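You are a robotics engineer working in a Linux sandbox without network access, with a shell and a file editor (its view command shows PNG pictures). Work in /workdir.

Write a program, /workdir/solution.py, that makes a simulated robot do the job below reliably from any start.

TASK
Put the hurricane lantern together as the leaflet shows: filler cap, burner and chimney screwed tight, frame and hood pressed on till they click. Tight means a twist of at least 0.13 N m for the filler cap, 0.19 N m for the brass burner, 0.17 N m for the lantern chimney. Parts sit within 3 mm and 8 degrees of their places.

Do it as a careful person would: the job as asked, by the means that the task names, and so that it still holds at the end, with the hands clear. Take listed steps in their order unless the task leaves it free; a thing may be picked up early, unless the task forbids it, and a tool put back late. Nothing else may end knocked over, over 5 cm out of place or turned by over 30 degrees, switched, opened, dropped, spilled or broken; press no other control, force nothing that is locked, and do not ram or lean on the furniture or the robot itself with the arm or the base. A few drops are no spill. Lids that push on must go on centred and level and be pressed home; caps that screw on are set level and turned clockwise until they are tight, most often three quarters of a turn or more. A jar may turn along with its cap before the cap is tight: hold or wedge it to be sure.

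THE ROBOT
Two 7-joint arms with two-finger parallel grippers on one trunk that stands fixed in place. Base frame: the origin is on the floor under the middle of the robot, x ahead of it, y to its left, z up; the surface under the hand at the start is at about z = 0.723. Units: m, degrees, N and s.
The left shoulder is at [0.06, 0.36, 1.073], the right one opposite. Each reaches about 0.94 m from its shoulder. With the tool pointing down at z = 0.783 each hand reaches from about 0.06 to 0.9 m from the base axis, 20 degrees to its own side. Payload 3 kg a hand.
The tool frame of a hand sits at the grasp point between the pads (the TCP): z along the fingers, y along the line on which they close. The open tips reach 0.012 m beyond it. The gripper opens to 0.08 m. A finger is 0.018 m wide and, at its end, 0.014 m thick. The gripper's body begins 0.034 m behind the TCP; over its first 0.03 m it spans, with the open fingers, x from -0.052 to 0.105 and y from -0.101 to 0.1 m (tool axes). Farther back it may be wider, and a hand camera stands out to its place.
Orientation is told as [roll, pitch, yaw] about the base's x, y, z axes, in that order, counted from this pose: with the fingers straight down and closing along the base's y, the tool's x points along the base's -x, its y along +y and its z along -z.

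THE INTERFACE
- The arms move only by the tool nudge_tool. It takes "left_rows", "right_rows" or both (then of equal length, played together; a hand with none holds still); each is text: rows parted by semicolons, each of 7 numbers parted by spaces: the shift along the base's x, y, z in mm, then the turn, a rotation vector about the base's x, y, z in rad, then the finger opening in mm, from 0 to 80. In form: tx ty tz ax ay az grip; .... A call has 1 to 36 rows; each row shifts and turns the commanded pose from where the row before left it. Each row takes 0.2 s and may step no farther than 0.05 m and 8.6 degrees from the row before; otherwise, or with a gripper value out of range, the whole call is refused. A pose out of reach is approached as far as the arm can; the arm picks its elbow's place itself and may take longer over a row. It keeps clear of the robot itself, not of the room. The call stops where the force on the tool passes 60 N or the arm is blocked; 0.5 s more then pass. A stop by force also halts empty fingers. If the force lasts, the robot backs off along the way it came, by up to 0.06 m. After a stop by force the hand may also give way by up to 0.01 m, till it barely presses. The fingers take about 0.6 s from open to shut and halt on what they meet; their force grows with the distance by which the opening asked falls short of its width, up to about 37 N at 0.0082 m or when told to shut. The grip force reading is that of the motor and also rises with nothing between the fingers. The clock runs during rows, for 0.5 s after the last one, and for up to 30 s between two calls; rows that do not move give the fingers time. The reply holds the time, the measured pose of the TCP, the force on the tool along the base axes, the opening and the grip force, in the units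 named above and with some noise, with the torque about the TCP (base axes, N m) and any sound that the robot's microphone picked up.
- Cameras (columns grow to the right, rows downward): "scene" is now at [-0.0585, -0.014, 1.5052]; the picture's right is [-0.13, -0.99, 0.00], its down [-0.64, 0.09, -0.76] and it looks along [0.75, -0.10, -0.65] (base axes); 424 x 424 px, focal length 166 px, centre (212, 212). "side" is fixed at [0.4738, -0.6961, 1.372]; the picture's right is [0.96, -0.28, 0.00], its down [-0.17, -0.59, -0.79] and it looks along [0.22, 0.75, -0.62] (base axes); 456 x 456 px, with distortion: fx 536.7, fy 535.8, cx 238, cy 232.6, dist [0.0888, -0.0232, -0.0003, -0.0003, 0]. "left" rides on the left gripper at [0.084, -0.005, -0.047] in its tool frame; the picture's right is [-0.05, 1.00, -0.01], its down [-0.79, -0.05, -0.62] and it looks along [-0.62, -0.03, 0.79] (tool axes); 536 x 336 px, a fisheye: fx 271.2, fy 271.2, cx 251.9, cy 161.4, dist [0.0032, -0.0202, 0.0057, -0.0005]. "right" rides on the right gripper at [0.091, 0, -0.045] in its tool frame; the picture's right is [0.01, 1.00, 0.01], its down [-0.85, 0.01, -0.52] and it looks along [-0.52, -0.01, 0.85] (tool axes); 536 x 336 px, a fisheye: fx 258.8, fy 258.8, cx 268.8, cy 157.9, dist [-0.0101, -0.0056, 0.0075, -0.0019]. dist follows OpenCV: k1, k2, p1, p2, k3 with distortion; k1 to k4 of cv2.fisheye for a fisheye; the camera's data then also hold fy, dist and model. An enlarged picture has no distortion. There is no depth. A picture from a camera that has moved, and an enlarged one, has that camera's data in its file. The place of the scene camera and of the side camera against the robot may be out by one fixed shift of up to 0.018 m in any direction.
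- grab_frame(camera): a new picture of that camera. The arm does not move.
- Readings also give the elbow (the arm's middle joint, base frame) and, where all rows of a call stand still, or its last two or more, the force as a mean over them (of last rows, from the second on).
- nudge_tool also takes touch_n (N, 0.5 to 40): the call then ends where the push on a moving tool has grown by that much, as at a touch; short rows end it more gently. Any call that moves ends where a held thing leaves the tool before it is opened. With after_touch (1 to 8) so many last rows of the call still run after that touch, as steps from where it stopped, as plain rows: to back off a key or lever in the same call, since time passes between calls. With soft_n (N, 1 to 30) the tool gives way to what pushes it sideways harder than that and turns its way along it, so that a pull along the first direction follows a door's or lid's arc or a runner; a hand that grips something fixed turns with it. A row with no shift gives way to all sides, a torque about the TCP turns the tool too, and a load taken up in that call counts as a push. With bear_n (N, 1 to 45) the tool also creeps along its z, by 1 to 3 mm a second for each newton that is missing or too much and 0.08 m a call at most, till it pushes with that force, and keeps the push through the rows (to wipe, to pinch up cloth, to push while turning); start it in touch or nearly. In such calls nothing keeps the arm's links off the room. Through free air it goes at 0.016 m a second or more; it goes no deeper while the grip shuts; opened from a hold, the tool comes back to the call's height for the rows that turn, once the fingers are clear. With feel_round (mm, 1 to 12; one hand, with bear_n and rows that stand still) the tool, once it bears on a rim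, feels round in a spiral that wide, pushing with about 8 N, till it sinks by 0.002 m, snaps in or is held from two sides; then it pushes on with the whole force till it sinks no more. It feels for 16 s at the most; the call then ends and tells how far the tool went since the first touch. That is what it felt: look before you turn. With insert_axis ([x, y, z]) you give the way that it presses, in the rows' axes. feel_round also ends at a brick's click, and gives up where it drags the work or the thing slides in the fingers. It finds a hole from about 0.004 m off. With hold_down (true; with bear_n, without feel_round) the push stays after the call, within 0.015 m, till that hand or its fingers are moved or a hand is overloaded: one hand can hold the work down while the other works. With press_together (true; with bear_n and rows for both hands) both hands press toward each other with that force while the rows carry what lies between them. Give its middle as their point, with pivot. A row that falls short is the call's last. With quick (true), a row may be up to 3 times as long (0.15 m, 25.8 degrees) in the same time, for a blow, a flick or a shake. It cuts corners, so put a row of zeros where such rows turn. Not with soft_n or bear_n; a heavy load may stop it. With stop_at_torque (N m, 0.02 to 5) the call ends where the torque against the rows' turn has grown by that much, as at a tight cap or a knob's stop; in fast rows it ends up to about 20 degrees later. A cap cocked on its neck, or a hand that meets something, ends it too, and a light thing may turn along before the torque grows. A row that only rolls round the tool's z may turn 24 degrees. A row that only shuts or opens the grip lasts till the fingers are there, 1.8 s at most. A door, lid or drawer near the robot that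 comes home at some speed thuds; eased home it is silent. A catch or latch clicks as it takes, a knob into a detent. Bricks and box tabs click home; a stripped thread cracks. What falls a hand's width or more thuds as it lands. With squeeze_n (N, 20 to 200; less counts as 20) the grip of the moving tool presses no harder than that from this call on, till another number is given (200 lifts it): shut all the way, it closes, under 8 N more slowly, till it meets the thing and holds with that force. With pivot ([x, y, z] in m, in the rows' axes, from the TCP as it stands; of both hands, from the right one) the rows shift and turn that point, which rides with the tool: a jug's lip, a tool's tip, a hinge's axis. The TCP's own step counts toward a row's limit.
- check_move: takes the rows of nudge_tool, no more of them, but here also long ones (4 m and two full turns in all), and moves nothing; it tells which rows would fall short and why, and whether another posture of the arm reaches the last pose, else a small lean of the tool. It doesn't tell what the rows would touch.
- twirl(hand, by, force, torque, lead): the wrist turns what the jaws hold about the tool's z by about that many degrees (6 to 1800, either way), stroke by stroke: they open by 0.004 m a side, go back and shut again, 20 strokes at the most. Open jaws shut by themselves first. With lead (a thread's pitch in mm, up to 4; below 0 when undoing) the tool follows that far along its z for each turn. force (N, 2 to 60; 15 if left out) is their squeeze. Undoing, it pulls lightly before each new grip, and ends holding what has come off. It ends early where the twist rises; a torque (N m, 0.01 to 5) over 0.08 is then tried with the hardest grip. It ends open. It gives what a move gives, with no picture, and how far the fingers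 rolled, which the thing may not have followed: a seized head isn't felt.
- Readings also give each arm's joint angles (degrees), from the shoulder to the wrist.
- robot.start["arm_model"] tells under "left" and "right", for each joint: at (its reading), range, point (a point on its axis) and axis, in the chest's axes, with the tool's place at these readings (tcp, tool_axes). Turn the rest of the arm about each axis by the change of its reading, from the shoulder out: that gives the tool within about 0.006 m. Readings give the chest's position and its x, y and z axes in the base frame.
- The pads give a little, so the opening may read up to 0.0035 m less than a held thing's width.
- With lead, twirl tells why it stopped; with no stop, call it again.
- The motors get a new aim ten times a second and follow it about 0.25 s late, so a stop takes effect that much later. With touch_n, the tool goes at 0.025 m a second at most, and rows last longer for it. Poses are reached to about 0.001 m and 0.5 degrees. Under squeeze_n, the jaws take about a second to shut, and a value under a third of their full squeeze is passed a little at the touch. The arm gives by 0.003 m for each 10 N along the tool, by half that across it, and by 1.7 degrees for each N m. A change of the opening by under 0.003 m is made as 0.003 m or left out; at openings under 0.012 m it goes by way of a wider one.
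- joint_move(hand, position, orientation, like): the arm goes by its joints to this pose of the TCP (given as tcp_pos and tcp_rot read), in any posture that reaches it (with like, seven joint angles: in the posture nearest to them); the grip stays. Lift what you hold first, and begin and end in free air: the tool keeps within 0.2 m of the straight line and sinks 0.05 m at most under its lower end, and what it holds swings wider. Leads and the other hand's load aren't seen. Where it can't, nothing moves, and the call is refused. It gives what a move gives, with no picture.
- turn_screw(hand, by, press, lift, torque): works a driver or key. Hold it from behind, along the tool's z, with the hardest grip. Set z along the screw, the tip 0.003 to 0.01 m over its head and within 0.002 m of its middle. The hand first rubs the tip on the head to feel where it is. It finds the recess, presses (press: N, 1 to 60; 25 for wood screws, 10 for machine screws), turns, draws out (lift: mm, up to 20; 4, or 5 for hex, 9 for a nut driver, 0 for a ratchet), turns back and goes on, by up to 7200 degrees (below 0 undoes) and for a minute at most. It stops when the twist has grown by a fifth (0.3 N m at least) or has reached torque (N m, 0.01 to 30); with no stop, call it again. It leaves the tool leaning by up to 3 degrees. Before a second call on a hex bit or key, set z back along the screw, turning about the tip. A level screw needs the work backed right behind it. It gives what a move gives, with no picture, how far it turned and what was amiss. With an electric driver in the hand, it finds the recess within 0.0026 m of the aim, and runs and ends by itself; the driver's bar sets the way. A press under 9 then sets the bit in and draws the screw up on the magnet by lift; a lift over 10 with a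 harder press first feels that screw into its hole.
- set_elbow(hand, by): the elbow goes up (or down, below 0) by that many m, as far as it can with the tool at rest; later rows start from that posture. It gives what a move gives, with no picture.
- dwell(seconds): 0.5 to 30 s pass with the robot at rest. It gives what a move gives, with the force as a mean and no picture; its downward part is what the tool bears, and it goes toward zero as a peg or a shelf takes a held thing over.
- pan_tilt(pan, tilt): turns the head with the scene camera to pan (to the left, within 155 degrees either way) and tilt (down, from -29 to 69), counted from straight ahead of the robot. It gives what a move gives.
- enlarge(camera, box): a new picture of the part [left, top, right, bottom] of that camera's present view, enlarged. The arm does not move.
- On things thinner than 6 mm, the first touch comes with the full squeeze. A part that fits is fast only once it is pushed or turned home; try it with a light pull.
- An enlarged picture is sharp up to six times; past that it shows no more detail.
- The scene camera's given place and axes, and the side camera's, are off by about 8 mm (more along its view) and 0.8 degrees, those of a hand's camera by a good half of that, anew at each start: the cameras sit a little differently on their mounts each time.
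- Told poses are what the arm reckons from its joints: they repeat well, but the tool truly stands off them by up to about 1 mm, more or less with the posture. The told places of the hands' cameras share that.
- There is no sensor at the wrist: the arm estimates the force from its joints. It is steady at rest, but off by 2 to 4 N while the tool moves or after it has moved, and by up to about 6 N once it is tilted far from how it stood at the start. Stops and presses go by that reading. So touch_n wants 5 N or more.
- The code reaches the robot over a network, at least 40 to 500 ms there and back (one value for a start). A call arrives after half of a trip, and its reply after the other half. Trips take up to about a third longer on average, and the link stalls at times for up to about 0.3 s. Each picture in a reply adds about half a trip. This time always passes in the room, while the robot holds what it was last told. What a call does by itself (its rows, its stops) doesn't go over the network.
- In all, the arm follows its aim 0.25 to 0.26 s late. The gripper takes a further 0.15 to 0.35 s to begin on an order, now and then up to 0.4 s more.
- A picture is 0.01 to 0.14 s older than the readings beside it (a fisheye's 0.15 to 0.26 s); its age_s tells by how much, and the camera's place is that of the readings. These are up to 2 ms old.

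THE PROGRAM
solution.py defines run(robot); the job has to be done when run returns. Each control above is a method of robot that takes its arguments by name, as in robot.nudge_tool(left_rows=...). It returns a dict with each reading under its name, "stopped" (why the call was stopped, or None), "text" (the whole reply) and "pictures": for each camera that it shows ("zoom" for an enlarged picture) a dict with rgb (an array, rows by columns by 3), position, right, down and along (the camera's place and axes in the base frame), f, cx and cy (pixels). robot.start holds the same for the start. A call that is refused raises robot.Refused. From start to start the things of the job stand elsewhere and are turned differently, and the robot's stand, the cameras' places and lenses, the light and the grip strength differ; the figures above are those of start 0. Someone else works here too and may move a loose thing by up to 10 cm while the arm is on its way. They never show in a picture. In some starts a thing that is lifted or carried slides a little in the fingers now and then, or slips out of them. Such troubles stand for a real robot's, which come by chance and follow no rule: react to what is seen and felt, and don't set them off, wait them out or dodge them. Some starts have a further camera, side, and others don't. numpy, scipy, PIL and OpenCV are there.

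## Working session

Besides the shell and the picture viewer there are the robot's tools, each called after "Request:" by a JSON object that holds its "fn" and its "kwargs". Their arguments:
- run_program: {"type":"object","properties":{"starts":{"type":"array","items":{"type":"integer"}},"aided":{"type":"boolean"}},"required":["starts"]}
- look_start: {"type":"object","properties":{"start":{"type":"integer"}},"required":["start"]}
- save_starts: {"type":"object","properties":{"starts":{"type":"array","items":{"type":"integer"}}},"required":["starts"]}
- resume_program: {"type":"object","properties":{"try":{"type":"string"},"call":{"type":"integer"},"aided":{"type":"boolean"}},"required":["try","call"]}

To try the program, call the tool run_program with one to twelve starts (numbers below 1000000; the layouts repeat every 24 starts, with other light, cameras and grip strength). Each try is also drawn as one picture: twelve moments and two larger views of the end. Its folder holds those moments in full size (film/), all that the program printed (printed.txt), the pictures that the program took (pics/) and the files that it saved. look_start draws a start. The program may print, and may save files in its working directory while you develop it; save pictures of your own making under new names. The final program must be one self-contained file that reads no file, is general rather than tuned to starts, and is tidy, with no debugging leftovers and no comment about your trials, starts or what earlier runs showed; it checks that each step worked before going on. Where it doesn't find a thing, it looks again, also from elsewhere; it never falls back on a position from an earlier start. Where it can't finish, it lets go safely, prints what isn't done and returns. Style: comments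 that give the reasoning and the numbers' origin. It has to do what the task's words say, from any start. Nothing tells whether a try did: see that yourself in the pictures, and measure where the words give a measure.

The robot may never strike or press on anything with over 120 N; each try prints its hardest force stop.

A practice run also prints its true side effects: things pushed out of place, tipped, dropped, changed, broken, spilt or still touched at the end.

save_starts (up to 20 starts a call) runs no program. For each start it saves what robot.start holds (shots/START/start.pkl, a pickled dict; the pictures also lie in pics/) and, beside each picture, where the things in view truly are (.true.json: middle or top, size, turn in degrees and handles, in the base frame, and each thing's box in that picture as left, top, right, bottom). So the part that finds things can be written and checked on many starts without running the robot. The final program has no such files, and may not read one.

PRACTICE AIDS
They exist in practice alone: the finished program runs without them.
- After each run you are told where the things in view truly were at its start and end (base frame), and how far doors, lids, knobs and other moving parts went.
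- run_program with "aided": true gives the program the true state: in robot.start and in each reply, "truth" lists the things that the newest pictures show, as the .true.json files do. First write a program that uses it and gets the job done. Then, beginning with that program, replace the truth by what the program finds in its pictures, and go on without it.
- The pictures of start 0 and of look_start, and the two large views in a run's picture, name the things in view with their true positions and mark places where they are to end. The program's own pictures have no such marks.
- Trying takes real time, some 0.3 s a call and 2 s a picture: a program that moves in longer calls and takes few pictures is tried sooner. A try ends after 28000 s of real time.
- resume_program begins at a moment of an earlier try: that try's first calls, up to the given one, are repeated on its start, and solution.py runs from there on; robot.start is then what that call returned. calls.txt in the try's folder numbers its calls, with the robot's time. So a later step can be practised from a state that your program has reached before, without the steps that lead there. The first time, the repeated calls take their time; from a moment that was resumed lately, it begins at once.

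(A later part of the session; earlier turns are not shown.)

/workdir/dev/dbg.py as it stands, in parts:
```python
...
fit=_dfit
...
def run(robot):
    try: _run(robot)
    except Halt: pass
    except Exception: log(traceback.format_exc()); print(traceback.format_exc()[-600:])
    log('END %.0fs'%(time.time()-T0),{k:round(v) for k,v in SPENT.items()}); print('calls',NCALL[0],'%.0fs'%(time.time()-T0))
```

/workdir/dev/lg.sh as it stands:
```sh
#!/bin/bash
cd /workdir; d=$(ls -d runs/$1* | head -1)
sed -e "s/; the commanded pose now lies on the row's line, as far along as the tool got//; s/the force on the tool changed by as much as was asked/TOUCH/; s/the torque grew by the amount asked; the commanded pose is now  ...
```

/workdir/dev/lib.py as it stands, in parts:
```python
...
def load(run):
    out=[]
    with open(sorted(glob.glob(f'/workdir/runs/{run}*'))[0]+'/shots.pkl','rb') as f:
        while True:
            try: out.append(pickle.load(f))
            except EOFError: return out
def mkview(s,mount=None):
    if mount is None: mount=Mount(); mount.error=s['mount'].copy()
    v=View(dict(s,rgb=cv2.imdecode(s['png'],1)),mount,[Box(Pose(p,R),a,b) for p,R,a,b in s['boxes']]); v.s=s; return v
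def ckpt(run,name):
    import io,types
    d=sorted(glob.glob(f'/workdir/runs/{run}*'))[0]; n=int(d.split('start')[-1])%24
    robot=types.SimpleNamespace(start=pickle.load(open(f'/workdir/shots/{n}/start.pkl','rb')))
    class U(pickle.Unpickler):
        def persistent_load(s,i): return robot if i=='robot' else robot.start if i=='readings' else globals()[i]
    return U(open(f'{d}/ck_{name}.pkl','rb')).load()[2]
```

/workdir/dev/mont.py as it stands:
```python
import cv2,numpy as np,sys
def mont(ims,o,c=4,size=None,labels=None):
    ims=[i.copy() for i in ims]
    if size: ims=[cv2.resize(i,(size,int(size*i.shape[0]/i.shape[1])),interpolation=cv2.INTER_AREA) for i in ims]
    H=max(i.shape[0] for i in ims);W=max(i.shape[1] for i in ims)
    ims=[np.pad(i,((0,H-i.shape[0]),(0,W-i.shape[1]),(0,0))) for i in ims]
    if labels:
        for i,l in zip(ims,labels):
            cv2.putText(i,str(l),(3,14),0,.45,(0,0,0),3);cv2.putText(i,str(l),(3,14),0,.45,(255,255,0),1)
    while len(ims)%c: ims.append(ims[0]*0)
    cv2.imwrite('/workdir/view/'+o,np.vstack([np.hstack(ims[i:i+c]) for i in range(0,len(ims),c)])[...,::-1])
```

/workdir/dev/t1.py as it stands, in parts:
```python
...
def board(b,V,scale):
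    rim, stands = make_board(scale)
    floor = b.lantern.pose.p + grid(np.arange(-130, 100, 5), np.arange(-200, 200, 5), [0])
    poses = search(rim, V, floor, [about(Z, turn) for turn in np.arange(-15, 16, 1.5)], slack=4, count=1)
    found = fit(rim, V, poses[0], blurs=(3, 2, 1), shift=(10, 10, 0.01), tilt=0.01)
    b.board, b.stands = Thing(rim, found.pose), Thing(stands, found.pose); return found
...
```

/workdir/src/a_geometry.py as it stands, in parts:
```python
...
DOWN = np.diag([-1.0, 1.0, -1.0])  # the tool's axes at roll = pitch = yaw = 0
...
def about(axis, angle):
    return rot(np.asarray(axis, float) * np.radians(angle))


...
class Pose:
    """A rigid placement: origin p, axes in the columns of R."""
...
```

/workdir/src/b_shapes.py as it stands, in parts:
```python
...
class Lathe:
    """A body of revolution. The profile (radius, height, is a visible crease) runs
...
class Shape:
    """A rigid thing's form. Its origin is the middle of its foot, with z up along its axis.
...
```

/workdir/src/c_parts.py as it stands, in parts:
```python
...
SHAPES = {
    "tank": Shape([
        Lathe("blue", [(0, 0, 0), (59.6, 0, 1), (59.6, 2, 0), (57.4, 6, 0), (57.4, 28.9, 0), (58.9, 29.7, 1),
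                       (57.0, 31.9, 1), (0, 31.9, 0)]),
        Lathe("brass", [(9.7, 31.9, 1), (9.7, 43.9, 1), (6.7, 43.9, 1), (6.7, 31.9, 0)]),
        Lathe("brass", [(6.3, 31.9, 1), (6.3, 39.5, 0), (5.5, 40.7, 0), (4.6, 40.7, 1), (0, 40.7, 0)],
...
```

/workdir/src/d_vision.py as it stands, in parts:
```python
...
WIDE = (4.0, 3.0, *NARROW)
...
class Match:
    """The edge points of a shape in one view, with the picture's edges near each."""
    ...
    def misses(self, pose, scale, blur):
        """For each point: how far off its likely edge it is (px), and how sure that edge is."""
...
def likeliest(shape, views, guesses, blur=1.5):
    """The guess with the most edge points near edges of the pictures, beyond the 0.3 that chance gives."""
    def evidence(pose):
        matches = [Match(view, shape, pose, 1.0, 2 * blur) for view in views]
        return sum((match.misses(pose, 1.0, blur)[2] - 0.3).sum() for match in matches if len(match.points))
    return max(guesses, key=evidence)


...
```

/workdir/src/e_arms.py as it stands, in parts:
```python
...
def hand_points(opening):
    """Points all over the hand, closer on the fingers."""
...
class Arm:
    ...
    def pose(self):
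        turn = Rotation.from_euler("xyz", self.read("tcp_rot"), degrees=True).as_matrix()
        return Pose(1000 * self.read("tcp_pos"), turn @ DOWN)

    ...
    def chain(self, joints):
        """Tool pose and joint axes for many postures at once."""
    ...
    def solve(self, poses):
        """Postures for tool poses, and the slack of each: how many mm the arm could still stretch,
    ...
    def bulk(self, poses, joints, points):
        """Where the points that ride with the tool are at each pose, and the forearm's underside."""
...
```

Request:
{"fn": "run_program", "kwargs": {"starts": [24,25,28,31,44], "aided": true}}

```text
start 24: the program ran to its end; ended at 617 s after 284 calls; force stops 4, the hardest at 90 N; side effects: none; picture: runs/033_start24/film.png
truly, at the start (base frame, m): lantern tank middle [0.787, -0.013, 0.752], turned 20.0 degrees; wick holder middle [0.911, 0.139, 0.755], turned -23.0 degrees; burner cone middle [0.774, 0.088, 0.753], turned -47.0 degrees; globe plate middle [0.838, 0.209, 0.745], turned 110.0 degrees; glass globe middle [0.828, -0.172, 0.765], turned -132.0 degrees; wire guard middle [0.811, -0.286, 0.752], turned -138.0 degrees; filler cap middle [0.613, 0.128, 0.73], turned -158.0 degrees; brass burner middle [0.699, 0.157, 0.744], turned 106.0 degrees; lantern frame middle [0.658, -0.252, 0.748], turned -167.0 degrees; lantern chimney middle [0.668, -0.115, 0.745], turned -79.0 degrees; lantern hood middle [0.538, -0.065, 0.737], turned 80.0 degrees; teal pile middle [0.806, 0.44, 0.773], turned -94.0 degrees; yellow baby t-shirt middle [0.747, -0.502, 0.759], its own corners (two of the hem, then the upper outer ends) [[0.711, -0.519, 0.733], [0.701, -0.454, 0.728], [0.71, -0.439,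 0.728], [0.808, -0.556, 0.728]], the middle of its top edge [0.738, -0.465, 0.76], 21% lying open; folded baby t-shirt middle [0.812, 0.438, 0.753], turned -93.0 degrees; grey felt board middle [0.77, -0.047, 0.745], turned -95.0 degrees; pink washing basket middle [0.741, -0.496, 0.752], turned -94.0 degrees
truly, at the end (base frame, m): lantern tank middle [0.785, -0.01, 0.752], turned 20.0 degrees; wick holder middle [0.925, 0.119, 0.731], turned 46.0 degrees; burner cone middle [0.773, 0.091, 0.753], turned -47.0 degrees; globe plate middle [0.578, 0.09, 0.727], turned 102.0 degrees; glass globe middle [0.738, -0.13, 0.761], turned 101.0 degrees; wire guard middle [0.809, -0.281, 0.752], turned -140.0 degrees; filler cap middle [0.616, 0.131, 0.73], turned -150.0 degrees; brass burner middle [0.702, 0.158, 0.744], turned 106.0 degrees; lantern frame middle [0.652, -0.252, 0.748], turned -171.0 degrees; lantern chimney middle [0.655, -0.115, 0.745], turned -69.0 degrees; lantern hood middle [0.162, 0.103, 0.06], turned 110.0 degrees; grey felt board middle [0.767, -0.044, 0.745], turned -94.0 degrees; teal pile middle [0.806, 0.44, 0.773], turned -94.0 degrees; folded baby t-shirt middle [0.812, 0.438, 0.753], turned -93.0 degrees; folded baby t-shirt middle [0.808, 0.44, 0.733], turned -95.0 degrees; lantern leaflet middle [1.046, 0.047, 0.85], turned -90.0 degrees
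calls 284 587s

start 25: the program ran to its end; ended at 589 s after 304 calls; force stops 1, the hardest at 132 N; side effects: hl chimney was dropped, not set down; picture: runs/033_start25/film.png
truly, at the start (base frame, m): lantern tank middle [0.758, 0.114, 0.755], turned 7.0 degrees; wick holder middle [0.906, 0.195, 0.751], turned 102.0 degrees; burner cone middle [0.661, -0.058, 0.756], turned -21.0 degrees; globe plate middle [0.811, 0.291, 0.747], turned -125.0 degrees; glass globe middle [0.79, -0.117, 0.767], turned -166.0 degrees; wire guard middle [0.823, -0.241, 0.755], turned 140.0 degrees; filler cap middle [0.571, 0.005, 0.733], turned -23.0 degrees; brass burner middle [0.73, 0.235, 0.747], turned -84.0 degrees; lantern frame middle [0.665, -0.228, 0.749], turned 119.0 degrees; lantern chimney middle [0.878, 0.15, 0.748], turned -127.0 degrees; lantern hood middle [0.559, -0.091, 0.74], turned 47.0 degrees; yellow baby t-shirt middle [0.763, -0.442, 0.762], its own corners (two of the hem, then the upper outer ends) [[0.728, -0.46, 0.736], [0.716, -0.396, 0.731], [0.724, -0.38, 0.73], [0.826, -0.495, 0.731]], the middle of its top edge [0.753, -0.406, 0.763], 21% lying open; pink washing basket middle [0.757, -0.437, 0.754], turned -93.0 degrees; grey felt board middle [0.753, 0.034, 0.747], turned -93.0 degrees; teal pile middle [0.796, 0.501, 0.776], turned -92.0 degrees; folded baby t-shirt middle [0.803, 0.499, 0.756], turned -92.0 degrees
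truly, at the end (base frame, m): lantern tank middle [0.757, 0.113, 0.755], turned 7.0 degrees; wick holder middle [0.677, 0.17, 0.738], turned 19.0 degrees; burner cone middle [0.653, -0.06, 0.756], turned -20.0 degrees; globe plate middle [0.574, 0.243, 0.73], turned -172.0 degrees; glass globe middle [0.823, -0.03, 0.767], turned -166.0 degrees; wire guard middle [0.824, -0.24, 0.755], turned 142.0 degrees; filler cap middle [0.706, -0.038, 0.743], turned 178.0 degrees; brass burner middle [0.687, 0.238, 0.749], turned 14.0 degrees; lantern frame middle [0.682, -0.216, 0.751], turned -135.0 degrees; lantern chimney middle [0.643, 0.12, 0.748], turned 152.0 degrees; lantern hood middle [0.724, -0.018, 0.747], turned -143.0 degrees; grey felt board middle [0.752, 0.032, 0.747], turned -93.0 degrees; teal pile middle [0.796, 0.501, 0.776], turned -92.0 degrees; folded baby t-shirt middle [0.803, 0.499, 0.756], turned -92.0 degrees; folded baby t-shirt middle [0.799, 0.501, 0.736], turned -93.0 degrees; yellow baby t-shirt middle [0.763, -0.442, 0.762], its own corners (two of the hem, then the upper outer ends) [[0.728, -0.46, 0.736], [0.716, -0.396, 0.731], [0.724, -0.38, 0.73], [0.826, -0.495, 0.731]], the middle of its top edge [0.753, -0.406, 0.763], 21% lying open
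calls 304 529s

start 28: the program ran to its end; ended at 594 s after 306 calls; force stops 1, the hardest at 87 N; side effects: hl chimney was dropped, not set down; picture: runs/033_start28/film.png
truly, at the start (base frame, m): lantern tank middle [0.791, 0.069, 0.75], turned -88.0 degrees; wick holder middle [0.644, 0.401, 0.746], turned -16.0 degrees; burner cone middle [0.759, -0.075, 0.751], turned 28.0 degrees; globe plate middle [0.793, 0.331, 0.742], turned -31.0 degrees; glass globe middle [0.845, -0.079, 0.763], turned -144.0 degrees; wire guard middle [0.853, -0.215, 0.75], turned 12.0 degrees; filler cap middle [0.677, 0.098, 0.734], turned 137.0 degrees; brass burner middle [0.607, 0.256, 0.74], turned 130.0 degrees; lantern frame middle [0.677, -0.19, 0.744], turned 158.0 degrees; lantern chimney middle [0.845, 0.231, 0.743], turned -173.0 degrees; lantern hood middle [0.583, 0.139, 0.734], turned -12.0 degrees; grey felt board middle [0.763, 0.064, 0.742], turned -86.0 degrees; yellow baby t-shirt middle [0.823, -0.408, 0.756], its own corners (two of the hem, then the upper outer ends) [[0.791, -0.43, 0.731], [0.772, -0.367, 0.726], [0.778, -0.351, 0.725], [0.892, -0.453, 0.725]], the middle of its top edge [0.809, -0.373, 0.758], 21% lying open; pink washing basket middle [0.817, -0.403, 0.75], turned -86.0 degrees
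truly, at the end (base frame, m): lantern tank middle [0.789, 0.075, 0.75], turned -88.0 degrees; wick holder middle [0.702, 0.329, 0.733], turned -167.0 degrees; burner cone middle [0.756, -0.067, 0.751], turned 28.0 degrees; globe plate middle [0.577, 0.29, 0.74], turned -152.0 degrees; glass globe middle [0.686, -0.051, 0.761], turned -135.0 degrees; wire guard middle [0.724, -0.127, 0.75], turned 45.0 degrees; filler cap middle [0.639, 0.042, 0.738], turned -108.0 degrees; brass burner middle [0.579, 0.282, 0.736], turned -173.0 degrees; lantern frame middle [0.666, -0.241, 0.743], turned -168.0 degrees; lantern chimney middle [0.651, 0.219, 0.744], turned -87.0 degrees; lantern hood middle [0.673, 0.138, 0.742], turned 58.0 degrees; teal pile middle [0.755, 0.534, 0.77], turned -86.0 degrees; folded baby t-shirt middle [0.762, 0.532, 0.75], turned -86.0 degrees; folded baby t-shirt middle [0.758, 0.534, 0.73], turned -87.0 degrees; grey felt board middle [0.76, 0.073, 0.742], turned -87.0 degrees; lantern leaflet middle [1.043, 0.097, 0.846], turned -81.0 degrees
calls 306 533s

start 31: the program ran to its end; ended at 547 s after 294 calls; force stops 0; side effects: hl wick on the floor; hl guard on the floor; hl plate was dropped, not set down; picture: runs/033_start31/film.png
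truly, at the start (base frame, m): lantern tank middle [0.808, 0.106, 0.757], turned -28.0 degrees; wick holder middle [0.773, 0.379, 0.76], turned -134.0 degrees; burner cone middle [0.691, 0.036, 0.758], turned 153.0 degrees; globe plate middle [0.842, 0.358, 0.749], turned -73.0 degrees; glass globe middle [0.825, -0.028, 0.77], turned -127.0 degrees; wire guard middle [0.881, -0.15, 0.757], turned -79.0 degrees; filler cap middle [0.762, 0.234, 0.74], turned -32.0 degrees; brass burner middle [0.673, 0.246, 0.748], turned -122.0 degrees; lantern frame middle [0.682, -0.14, 0.75], turned 78.0 degrees; lantern chimney middle [0.818, 0.254, 0.749], turned 48.0 degrees; lantern hood middle [0.608, 0.043, 0.74], turned 161.0 degrees; yellow baby t-shirt middle [0.832, -0.393, 0.762], its own corners (two of the hem, then the upper outer ends) [[0.798, -0.413, 0.737], [0.782, -0.35, 0.731], [0.79, -0.334, 0.731], [0.898, -0.442, 0.731]], the middle of its top edge [0.82, -0.357, 0.764], 21% lying open; pink washing basket middle [0.826, -0.388, 0.757], turned -89.0 degrees; teal pile middle [0.813, 0.551, 0.776], turned -89.0 degrees
truly, at the end (base frame, m): lantern tank middle [0.808, 0.106, 0.757], turned -28.0 degrees; wick holder middle [0.686, 1.182, 0.012], turned -47.0 degrees; burner cone middle [0.637, 0.073, 0.75], turned 9.0 degrees; globe plate middle [0.615, 0.269, 0.744], turned 151.0 degrees; glass globe middle [0.697, -0.027, 0.766], turned 22.0 degrees; wire guard middle [0.693, -0.156, 0.046], turned -152.0 degrees; filler cap middle [0.606, 0.298, 0.737], turned 98.0 degrees; brass burner middle [0.739, 0.191, 0.75], turned -18.0 degrees; lantern frame middle [0.64, -0.162, 0.751], turned 154.0 degrees; lantern chimney middle [0.654, 0.185, 0.749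], turned -45.0 degrees; lantern hood middle [0.604, 0.039, 0.74], turned 161.0 degrees; grey felt board middle [0.796, 0.082, 0.749], turned -89.0 degrees; teal pile middle [0.813, 0.551, 0.776], turned -89.0 degrees; folded baby t-shirt middle [0.82, 0.549, 0.756], turned -89.0 degrees; folded baby t-shirt middle [0.816, 0.551, 0.736], turned -90.0 degrees
calls 294 499s

start 44: the program ran to its end; ended at 569 s after 292 calls; force stops 2, the hardest at 88 N; side effects: hl hood was dropped, not set down; picture: runs/033_start44/film.png
truly, at the start (base frame, m): lantern tank middle [0.784, 0.091, 0.75], turned -172.0 degrees; wick holder middle [0.843, 0.235, 0.753], turned -144.0 degrees; burner cone middle [0.7, 0.179, 0.751], turned -173.0 degrees; globe plate middle [0.766, 0.33, 0.743], turned 48.0 degrees; glass globe middle [0.73, -0.104, 0.763], turned -10.0 degrees; wire guard middle [0.861, -0.177, 0.751], turned 148.0 degrees; filler cap middle [0.681, 0.287, 0.734], turned -130.0 degrees; brass burner middle [0.592, 0.222, 0.742], turned 95.0 degrees; lantern frame middle [0.672, -0.209, 0.745], turned -180.0 degrees; lantern chimney middle [0.648, 0.0, 0.743], turned -35.0 degrees; lantern hood middle [0.55, 0.032, 0.735], turned 105.0 degrees; teal pile middle [0.721, 0.528, 0.77], turned -84.0 degrees; yellow baby t-shirt middle [0.821, -0.41, 0.756], its own corners (two of the hem, then the upper outer ends) [[0.79, -0.433, 0.731], [0.768, -0.371, 0.726], [0.774, -0.355, 0.725], [0.891, -0.453, 0.725]], the middle of its top edge [0.806, -0.375, 0.758], 21% lying open; folded baby t-shirt middle [0.728, 0.527, 0.75], turned -84.0 degrees; pink washing basket middle [0.815, -0.405, 0.749], turned -84.0 degrees; grey felt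 board middle [0.744, 0.06, 0.743], turned -84.0 degrees
truly, at the end (base frame, m): lantern tank middle [0.784, 0.091, 0.75], turned -172.0 degrees; wick holder middle [0.667, 0.211, 0.733], turned 169.0 degrees; burner cone middle [0.698, 0.144, 0.751], turned -163.0 degrees; globe plate middle [0.669, 0.269, 0.738], turned -42.0 degrees; glass globe middle [0.734, -0.102, 0.763], turned -7.0 degrees; wire guard middle [0.668, -0.125, 0.751], turned -119.0 degrees; filler cap middle [0.75, 0.219, 0.734], turned -121.0 degrees; brass burner middle [0.703, 0.211, 0.742], turned 43.0 degrees; lantern frame middle [0.652, -0.222, 0.745], turned -157.0 degrees; lantern chimney middle [0.652, -0.004, 0.743], turned -36.0 degrees; lantern hood middle [0.681, 0.029, 0.742], turned -58.0 degrees; grey felt board middle [0.744, 0.06, 0.743], turned -84.0 degrees; teal pile middle [0.721, 0.528, 0.77], turned -84.0 degrees; folded baby t-shirt middle [0.728, 0.527, 0.75], turned -84.0 degrees; folded baby t-shirt middle [0.723, 0.529, 0.73], turned -85.0 degrees; lantern leaflet middle [1.011, 0.106, 0.853], turned -82.0 degrees
calls 292 533s
```

```bash
cd /workdir; for s in 24 25 28 31 44; do echo == $s; dev/lg.sh 033_start$s | grep -B2 "^!! [^T]" | grep -v "^--\|^!!\|SLACK\|^ fit\|^ [0-9i]" | cut -c1-250; dev/lg.sh 033_start$s | grep REST | sed 's/REST T://' | tr '\n' ';'; echo; done
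```

```text
== 24
 #53 travel t113/8.2 l [670.5 127.3 827.1] [0.9 -81.1 -96.7] F[-0.5 0.4 2.3] Mz0.06 w20.8 [row 30: the force on the tool passed its limit at 90 N (the readings are from after the stop); the commanded pose is now the measured one]
 #72 travel t160/7.8 l [683.8 156.2 830.6] [-1.6 -83.9 -76.4] F[-1.9 0.4 3.1] Mz0.32 w13.4 [row 25: the force on the tool passed its limit at 75 N (the readings are from after the stop); the commanded pose is now the measured one]
 #97 travel t220/7.8 l [697.1 83.8 848.9] [3. -78.3 -100.2] F[-2.9 3.3 7.2] Mz0.43 w46.4 [row 26: the force on the tool passed its limit at 90 N (the readings are from after the stop); the commanded pose is now the measured one]
 #153 travel t355/9.5 r [676.6 -201.5 826.] [0.5 -71.6 88.9] F[-2.8 1.5 2.9] Mz-0.38 w2.7 [row 25: the force on the tool passed its limit at 84 N (the readings are from after the stop); the commanded pose is now the measured one]
 #171 pick t405/2.2 l [643. -192.1 791.7] [0. -14.9 -80.8] F[-0.9 1.2 3.5] Mz-0.01 w0.0 [row 6: the held thing left the tool; the commanded pose is now the measured one]
cap [616, 131, 730] y-150 t0 z[723, 737];burner [702, 158, 744] y106 t0 z[729, 759];wick [925, 119, 731] y46 t96 z[719, 743];cone [773, 91, 753] y-47 t0 z[729, 777];plate [578, 90, 727] y102 t180 z[723, 731];globe [738, -130, 761] y101 t103 z[715, 807];guard [809, -281, 752] y-140 t0 z[728, 777];frame [652, -252, 748] y-171 t75 z[705, 791];chimney [655, -115, 745] y-69 t0 z[729, 761];hood [162, 103, 60] y110 t0 z[46, 74];
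== 25
 #152 travel t318/8.7 r [635.6 -200.4 830.1] [5.9 -81.3 69.8] F[1.1 -4.3 -2.1] Mz0.27 w2.5 [row 31: the force on the tool passed its limit at 132 N (the readings are from after the stop); the commanded pose is now the measured one]
cap [706, -38, 743] y178 t88 z[728, 757];burner [687, 238, 749] y14 t90 z[726, 771];wick [677, 170, 738] y19 t85 z[726, 749];cone [653, -60, 756] y-20 t90 z[728, 783];plate [574, 243, 730] y-172 t0 z[726, 734];globe [823, -30, 767] y-166 t0 z[732, 802];guard [824, -240, 755] y142 t0 z[731, 779];frame [682, -216, 751] y-135 t75 z[708, 794];chimney [643, 120, 748] y152 t0 z[732, 764];hood [724, -18, 747] y-143 t128 z[712, 782];
== 28
 #109 travel t230/7.2 r [693. -60.4 865.9] [-2.6 -74.7 102.8] F[-2.8 -1.1 -1.6] Mz-0.28 w46.8 [row 30: the force on the tool passed its limit at 87 N (the readings are from after the stop); the commanded pose is now the measured one]
cap [639, 42, 738] y-108 t88 z[722, 753];burner [579, 282, 736] y-173 t90 z[716, 757];wick [702, 329, 733] y-167 t85 z[722, 743];cone [756, -67, 751] y28 t0 z[727, 775];plate [577, 290, 740] y-152 t22 z[716, 763];globe [686, -51, 761] y-135 t82 z[714, 808];guard [724, -127, 750] y45 t0 z[726, 775];frame [666, -241, 743] y-168 t71 z[696, 790];chimney [651, 219, 744] y-87 t155 z[717, 770];hood [673, 138, 742] y58 t129 z[706, 778];
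== 31
 #209 pick t429/2.1 l [606.6 35. 790.6] [1.6 -1.6 -30.3] F[-0.5 0.5 3.1] Mz0.09 w34.3 ["row 3: TOUCH"]
cap [606, 298, 737] y98 t88 z[721, 752];burner [739, 191, 750] y-18 t90 z[726, 775];wick [686, 1182, 12] y-47 t85 z[1, 23];cone [637, 73, 750] y9 t100 z[713, 788];plate [615, 269, 744] y151 t19 z[720, 768];globe [697, -27, 766] y22 t103 z[715, 818];guard [693, -156, 46] y-152 t90 z[-9, 102];frame [640, -162, 751] y154 t73 z[699, 803];chimney [654, 185, 749] y-45 t0 z[733, 766];hood [604, 39, 740] y161 t0 z[726, 755];
== 44
 #122 travel t255/8.5 r [674.6 -100.6 870.5] [4.6 -77.4 93.1] F[0.1 -1.9 8.8] Mz0.16 w49.6 [row 29: the force on the tool passed its limit at 88 N (the readings are from after the stop); the commanded pose is now the measured one]
 #178 travel t375/8.5 r [688.4 8. 865.8] [5.6 -82.9 83.8] F[1.6 -0.4 1.9] Mz-0.02 w46.1 [row 36: the force on the tool passed its limit at 63 N (the readings are from after the stop); the commanded pose is now the measured one]
cap [750, 219, 734] y-121 t0 z[727, 741];burner [703, 211, 742] y43 t0 z[727, 757];wick [667, 211, 733] y169 t90 z[724, 743];cone [698, 144, 751] y-163 t0 z[727, 776];plate [669, 269, 738] y-42 t10 z[724, 752];globe [734, -102, 763] y-7 t0 z[727, 799];guard [668, -125, 751] y-119 t0 z[726, 775];frame [652, -222, 745] y-157 t73 z[695, 795];chimney [652, -4, 743] y-36 t0 z[727, 759];hood [681, 29, 742] y-58 t129 z[707, 777];
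```

```bash
cd /workdir/dev; cat > q5.py <<'E'
from lib import *
for run,calls in(('033_start24',(53,72,97,153)),('033_start25',(152,)),('033_start28',(109,)),('033_start44',(122,178))):
    job=ckpt(run,'end'); J=[]
    with open(f'../runs/{run}/joints.pkl','rb') as f:
        try:
            while 1: J.append(pickle.load(f))
        except EOFError: pass
    for n,w,h,p,r,q in J:
        if n in calls:
            arm=job.arms[h=='right']; q=np.radians(q)[None]; P=Pose(1000*np.array(p),Rotation.from_euler('xyz',r,degrees=True).as_matrix()@DOWN)
            qs,sl=arm.solve([P]); piv=arm.chain(q)[3][0]; pv=arm.chain(qs)[3][0]
            print(run,n,h,'real',np.degrees(q[0]).round(),'elbow',piv[3].round(),'wrist',piv[4].round(),'low',arm.bulk([P],q,hand_points(20))[0,:,2].min().round()-job.board.pose.p[2].round())
            print('       plan',np.degrees(qs[0]).round(),'elbow',pv[3].round(),'wrist',pv[4].round(),'low',arm.bulk([P],qs,hand_points(20))[0,:,2].min().round()-job.board.pose.p[2].round(),sl)
E
python3 q5.py; ./lg.sh 033_start25 | grep -B3 "#152" | cut -c1-300
```

```text
033_start24 53 left real [ -34.   65.   46.   97.   47.   57. -136.] elbow [ 352.  482. 1153.] wrist [628. 327. 921.] low -9.0
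       plan [ -27.   60.   37.   96.   57.   63. -140.] elbow [ 357.  453. 1174.] wrist [633. 326. 925.] low -9.0 [34.89]
033_start24 72 left real [ -51.   78.   63.  108.   45.   33. -138.] elbow [ 317.  559. 1103.] wrist [585. 338. 919.] low -9.0
       plan [ -42.   66.   52.  106.   63.   44. -147.] elbow [ 333.  518. 1157.] wrist [596. 340. 926.] low -9.0 [29.35]
033_start24 97 left real [ -31.   70.   53.   91.   37.   53. -126.] elbow [ 362.  467. 1135.] wrist [650. 283. 941.] low 16.0
       plan [ -20.   60.   37.   90.   55.   61. -134.] elbow [ 365.  420. 1172.] wrist [657. 281. 950.] low 16.0 [34.64]
033_start24 153 right real [ -47.   66.   54.  105.   32.   45. -126.] elbow [ 318. -540. 1159.] wrist [ 604. -381.  942.] low 2.0
       plan [ -32.   53.   36.  103.   55.   56. -138.] elbow [ 334. -473. 1209.] wrist [ 616. -377.  954.] low 2.0 [41.9]
033_start25 152 right real [ -42.   52.   43.  117.   76.   51. -154.] elbow [ 310. -508. 1221.] wrist [ 552. -378.  941.] low -10.0
       plan [ -49.   58.   51.  117.   69.   44. -152.] elbow [ 302. -540. 1197.] wrist [ 549. -377.  939.] low -10.0 [37.13]
033_start28 109 right real [ -28.   66.   52.   91.   36.   52. -123.] elbow [ 364. -449. 1154.] wrist [ 652. -258.  967.] low 39.0
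       plan [ -16.   57.   35.   89.   54.   61. -131.] elbow [ 363. -399. 1189.] wrist [ 659. -254.  976.] low 39.0 [38.01]
033_start44 122 right real [ -44.   78.   65.  100.   17.   46. -113.] elbow [ 339. -526. 1108.] wrist [ 622. -304.  951.] low 41.0
       plan [ -22.   53.   36.   97.   58.   62. -134.] elbow [ 350. -427. 1208.] wrist [ 639. -296.  976.] low 41.0 [41.68]
033_start44 178 right real [ -25.   71.   57.   94.   53.   40. -134.] elbow [ 373. -431. 1135.] wrist [ 623. -188.  953.] low 30.0
       plan [ -22.   66.   52.   93.   61.   44. -137.] elbow [ 372. -414. 1152.] wrist [ 627. -189.  955.] low 30.0 [28.54]
 fit check_hold guard [820.8 -238.1 749.] d [-1.1 2.7 -1.5] tilt 3.0 sup 0.54 err[-0.9 -0.2 1.] t3
 fit check_hold guard [820.8 -237.9 748.8] d [-1.1 2.9 -1.7] tilt 3.2 sup 0.55 err[-0.8 -0.1 0.7] t3
SLACK 81.60167602233257 [-22.66 -24.08 -26.74 -31.39 -38.51 -23.25 -10.55 -38.72 -55.89 -38.68 -10.56 -3.78 33.62 39.51 37.23 31.42 22.08] [inf inf inf inf inf inf inf inf inf inf inf inf 594.66 754.55 756.15 756.16 757.55]
 #152 travel t318/8.7 r [635.6 -200.4 830.1] [5.9 -81.3 69.8] F[1.1 -4.3 -2.1] Mz0.27 w2.5 [row 31: the force on the tool passed its limit at 132 N (the readings are from after the stop); the commanded pose is now the measured one]
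```

```bash
cd /workdir
cd dev; cat > q6.py <<'E'
from lib import *
ims=[];lab=[]
for run in('033_start24','033_start25','033_start28','033_start31','033_start44'):
    S=load(run); k=max(i for i,s in enumerate(S) if s['tag'].startswith('scan'))
    for s in S[k+1:]:
        t=s['truth'][s['part']]
        if t['tilt']>60 and s['part'] not in('frame','wick','globe'):
            im=(255*(cv2.imdecode(s['png'],1)/255)**.75).astype('uint8'); ims.append(im[::-1,::-1]); lab.append(f"{run[-2:]} {s['call']} {s['part']} {t['tilt']}")
print(len(ims)); mont(ims,'a.png',7,size=240,labels=lab)
E
python3 q6.py
```

```text
26
```

View /workdir/view/a.png

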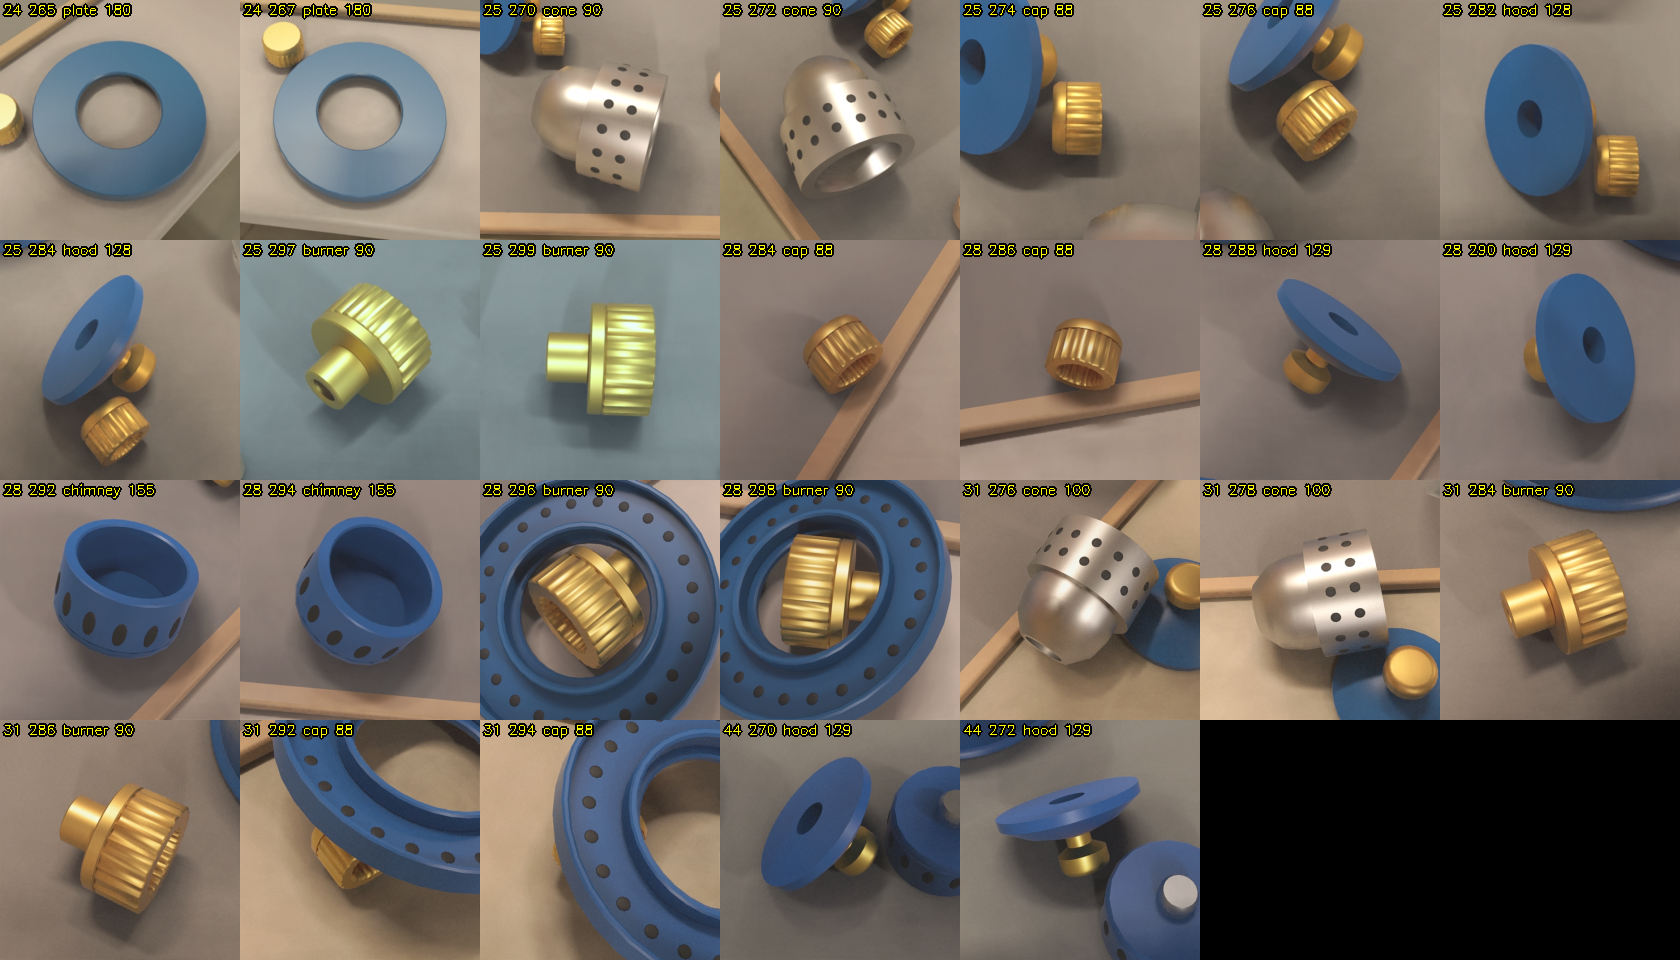

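```bash
cd /workdir && cp -r src /tmp/src_031 && cd dev && cat > q7.py <<'E'
from lib import *
for run,name in(('033_start25','cone'),('033_start25','hood'),('033_start28','hood'),('033_start28','cap'),('033_start25','cap'),('033_start28','chimney'),('033_start28','burner'),('033_start31','burner')):
    S=load(run); k=max(i for i,s in enumerate(S) if s['tag'].startswith('scan')); job=ckpt(run,'end'); part=next(p for p in job.loose if p.name==name); sc=part.shape.radius/SHAPES[name].radius
    V=[mkview(s) for s in S[k+1:] if s['part']==name]; t=V[0].s['truth'][name]; c=1000*np.array(t['centre']); sh=part.shape
    G=[Pose(c-R@sh.middle,R) for a in range(0,360,10) for R in [about(Z,a)@about(X,t['tilt'])]]
    F=fit(sh,V,likeliest(sh,V,G),blurs=WIDE); o=[]
    for r in np.arange(4,sh.radius/sc-1,.1):
        ring_=Shape([Lathe('x',[(0,0,0),(r*sc,0,1),(r*sc+.01,0,0)])]); M=[Match(v,ring_,F.pose,1.,1) for v in V]
        o.append((np.concatenate([m.misses(F.pose,1.,.2)[2] for m in M if len(m.points)]+[[0]]).mean().round(2),round(r,1)))
    print(run,name,t['tilt'],round(F.pose.tilt),round(F.support,2),(F.pose(sh.middle)-c).round(1),[(float(a),float(b)) for a,b in sorted(o)[::-1][:4]])
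E
python3 q7.py; cat t4.py; cat t1.py | head -40; ls
```

```text
033_start25 cone 90 90 0.54 [-0.9  0.2 -1.3] [(0.46, 18.5), (0.46, 18.4), (0.45, 18.3), (0.44, 18.6)]
033_start25 hood 128 128 0.75 [-0.1  0.6 -1.7] [(0.79, 7.0), (0.78, 6.9), (0.74, 7.1), (0.7, 6.8)]
033_start28 hood 129 129 0.75 [ 0.9 -1.1 -0.7] [(0.85, 7.0), (0.84, 6.9), (0.78, 7.1), (0.76, 6.8)]
033_start28 cap 88 86 0.61 [ 0.6 -1.2 -1.2] [(0.43, 7.6), (0.41, 7.5), (0.4, 7.8), (0.4, 7.7)]
033_start25 cap 88 85 0.68 [-0.6  0.2 -1.4] [(0.34, 7.3), (0.33, 7.4), (0.33, 7.2), (0.32, 7.1)]
033_start28 chimney 155 155 0.79 [ 0.  -0.6 -0.5] [(0.66, 19.1), (0.64, 19.2), (0.62, 19.0), (0.56, 19.3)]
033_start28 burner 90 90 0.59 [0.2 0.1 0.1] [(0.32, 10.8), (0.32, 10.7), (0.32, 10.6), (0.31, 10.5)]
033_start31 burner 90 90 0.61 [ 0.3 -0.1 -0.6] [(0.34, 9.6), (0.33, 9.4), (0.32, 9.8), (0.31, 9.2)]
from t1 import *
import lib
for k in map(int,sys.argv[1:]):
    f=pickle.load(open(f'found_{k}.pkl','rb')); T=load(CAL[k]['dir'])[-1]['truth']; b=Job(FakeRobot(k)); b.lantern,*b.loose=make_parts(f['scale']); b.lantern.pose=Pose(*f['tank'])
    rim,st=make_board(f['scale']); b.board=Thing(rim,Pose(*f['board'])); b.stands=Thing(st,b.board.pose)
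    for p in b.loose:
        t=T[p.name]; p.pose=Pose(*f['parts'][p.name]) if t['tilt']>3 or p.name=='frame' else Pose(np.r_[t['centre'][:2],t['foot_top_z'][0]]*1000)
        if p.shape.is_round and t['tilt']>3: p.pose.R=about(Z, heading(p.pose.axis) + 90) @ about(X, p.pose.tilt)
    t0=time.time(); spot=b.choose_spot(); o=['%d spot %s d %s gap %.0f %.0fs'%(k,spot.p[:2].round(),[round(a.distance(spot.p)) for a in b.arms],min(np.linalg.norm((t.cloud-spot.p)[:,:2],axis=1).min() for t in b.standing(b.lantern))-60,time.time()-t0)]
    def show(p,goal):
        try: a,g,G=b.plan(p,goal,b.arms)
        except Trouble: o.append('!!!!'+p.name); return goal
        b.arm=a; c=b.relief(p).costs(a,[p.pose@g,G@g],p.opening); lean=angle_between(g.axis,-Z)*np.sign(-g.R[2,0]+1e-9)
        if c.sum()>1.5 or p.name in('tank','frame'): o.append('%s %s l%.0f y%.0f>%.0f c%.1f+%.1f'%(p.name,a.name[0],lean,*(wrap(heading((P@g).R[:,1])-90) for P in(p.pose,G)),*c))
        return G
    for _ in range(4):
        d,an=b.lantern.pose.gap(spot)
        if d<8 and an<12: break
        b.lantern.pose=show(b.lantern,spot)
    for p in list(b.loose):
        show(p,b.seat(p,p.entry if p.off_axis else p.lowered)); b.lantern.shape=b.lantern.shape.joined(p.shape,p.seat); b.loose.remove(p)
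    print(' | '.join(o),'%.0fs'%(time.time()-t0),flush=True)
from lib import *
CAL=pickle.load(open('/workdir/dev/cal.pkl','rb'))
def setup(k,cal=True):
    c=CAL[k]; S=load(c['dir']); M={h:Mount() for h in('left','right')}
    V=[mkview(s,M[s['cam']]) for s in S if s['tag'][:4]=='surv']
    for h in M:
        if cal: M[h].error=c[h].copy()
        M[h].tint=np.median([chroma(v.rgb[::8,::8]) for v in V if v.mount is M[h]],(0,1,2))
    return c,S,M,V,S[-1]['truth']
class FakeRobot:
    def __init__(s,k): s.start=pickle.load(open(f'/workdir/shots/{k%24}/start.pkl','rb'))
def board(b,V,scale):
    rim, stands = make_board(scale)
    floor = b.lantern.pose.p + grid(np.arange(-130, 100, 5), np.arange(-200, 200, 5), [0])
    poses = search(rim, V, floor, [about(Z, turn) for turn in np.arange(-15, 16, 1.5)], slack=4, count=1)
    found = fit(rim, V, poses[0], blurs=(3, 2, 1), shift=(10, 10, 0.01), tilt=0.01)
    b.board, b.stands = Thing(rim, found.pose), Thing(stands, found.pose); return found
if __name__=='__main__':
  for k in map(int,sys.argv[1:]):
    c,S,M,V,T=setup(k,False); b=Bench(FakeRobot(k)); t0=time.time(); b.find_lantern(V)
    print(k,'tank err',b.lantern.pose.p-c['T'][0],'%.1fs'%(time.time()-t0),end=' ')
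    c,S,M,V,T=setup(k); b.lantern,*b.loose=make_parts(c['scale']); b.lantern.pose=Pose(*c['T']); t0=time.time()
    F=board(b,V,c['scale']); print('board',F.pose.p,'%.1f sup %.2f %.1fs'%(heading(F.pose.R[:,0]),F.support,time.time()-t0))
    import lib; rec={}; g0=b.guesses; cur=[]
    def gs(part,views):
        for l,P in g0(part,views):
            rec.setdefault(part.name,[]).append([]); cur[:]=[part,l]; yield l,P
    def spy(*a,**kw):
        F=fit(*a,**kw); p,l=cur; rec[p.name][-1].append((l*F.support/p.clarity,np.linalg.norm(F.pose(p.shape.middle)-np.array(T[p.name]['centre'])*1000))); return F
    b.guesses=gs; lib.fit=spy; t0=time.time(); b.find_parts(V); o=[]; lib.fit=fit
    for p in b.loose:
        e=np.linalg.norm((p.middle-np.array(T[p.name]['centre'])*1000)) if p.pose else 999
        o.append('%s%s %.0f %s'%('!!!' if e>(14 if p.name=='frame' else 5) else '',p.name[:4],e,'/'.join('%.0f(%.0f)'%(100*max([m for m,d in r if d<25],default=0),100*max([m for m,d in r if d>=25],default=0)) for r in rec[p.name])))
    print('    ',' | '.join(o),'%.0fs'%(time.time()-t0),flush=True)
    pickle.dump(dict(scale=c['scale'],tank=c['T'],board=(F.pose.p,F.pose.R),parts={p.name:p.pose and (p.pose.p,p.pose.R) for p in b.loose}),open(f'/workdir/dev/found_{k}.pkl','wb'))
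base0.py
brief.sh
c1.py
c2.py
c3.py
c4.py
cal.pkl
cal20.pkl
dbg.py
e1.py
e2.py
ed.py
f1.py
f2.py
f3.py
f4.py
found_24.pkl
found_25.pkl
found_26.pkl
found_27.pkl
found_28.pkl
found_29.pkl
found_30.pkl
found_31.pkl
found_32.pkl
found_33.pkl
found_34.pkl
found_35.pkl
found_36.pkl
found_37.pkl
found_38.pkl
found_39.pkl
found_40.pkl
found_41.pkl
found_42.pkl
found_43.pkl
found_44.pkl
found_45.pkl
found_46.pkl
found_47.pkl
g1.py
g2.py
g3.py
g4.py
g5.py
g6.py
g7.py
hold.py
jn.py
jn2.py
lg.sh
lib.py
m1.py
m2.py
m3.py
m4.py
m5.py
mod.pkl
mod2.pkl
mont.py
n1.py
opt.py
ov.py
p0.py
p1.py
p2.py
p3.py
p4.py
p5.py
p6.py
p7.py
p8.py
q1.py
q2.py
q3.py
q4.py
q5.py
q6.py
q7.py
res.sh
s1.py
s2.py
s3.py
s4.py
sc.py
shapefit.py
sl.py
src_v1
sum.sh
t1.py
t2.py
t3.py
t4.py
tot.py
truth.py
x1.py
```

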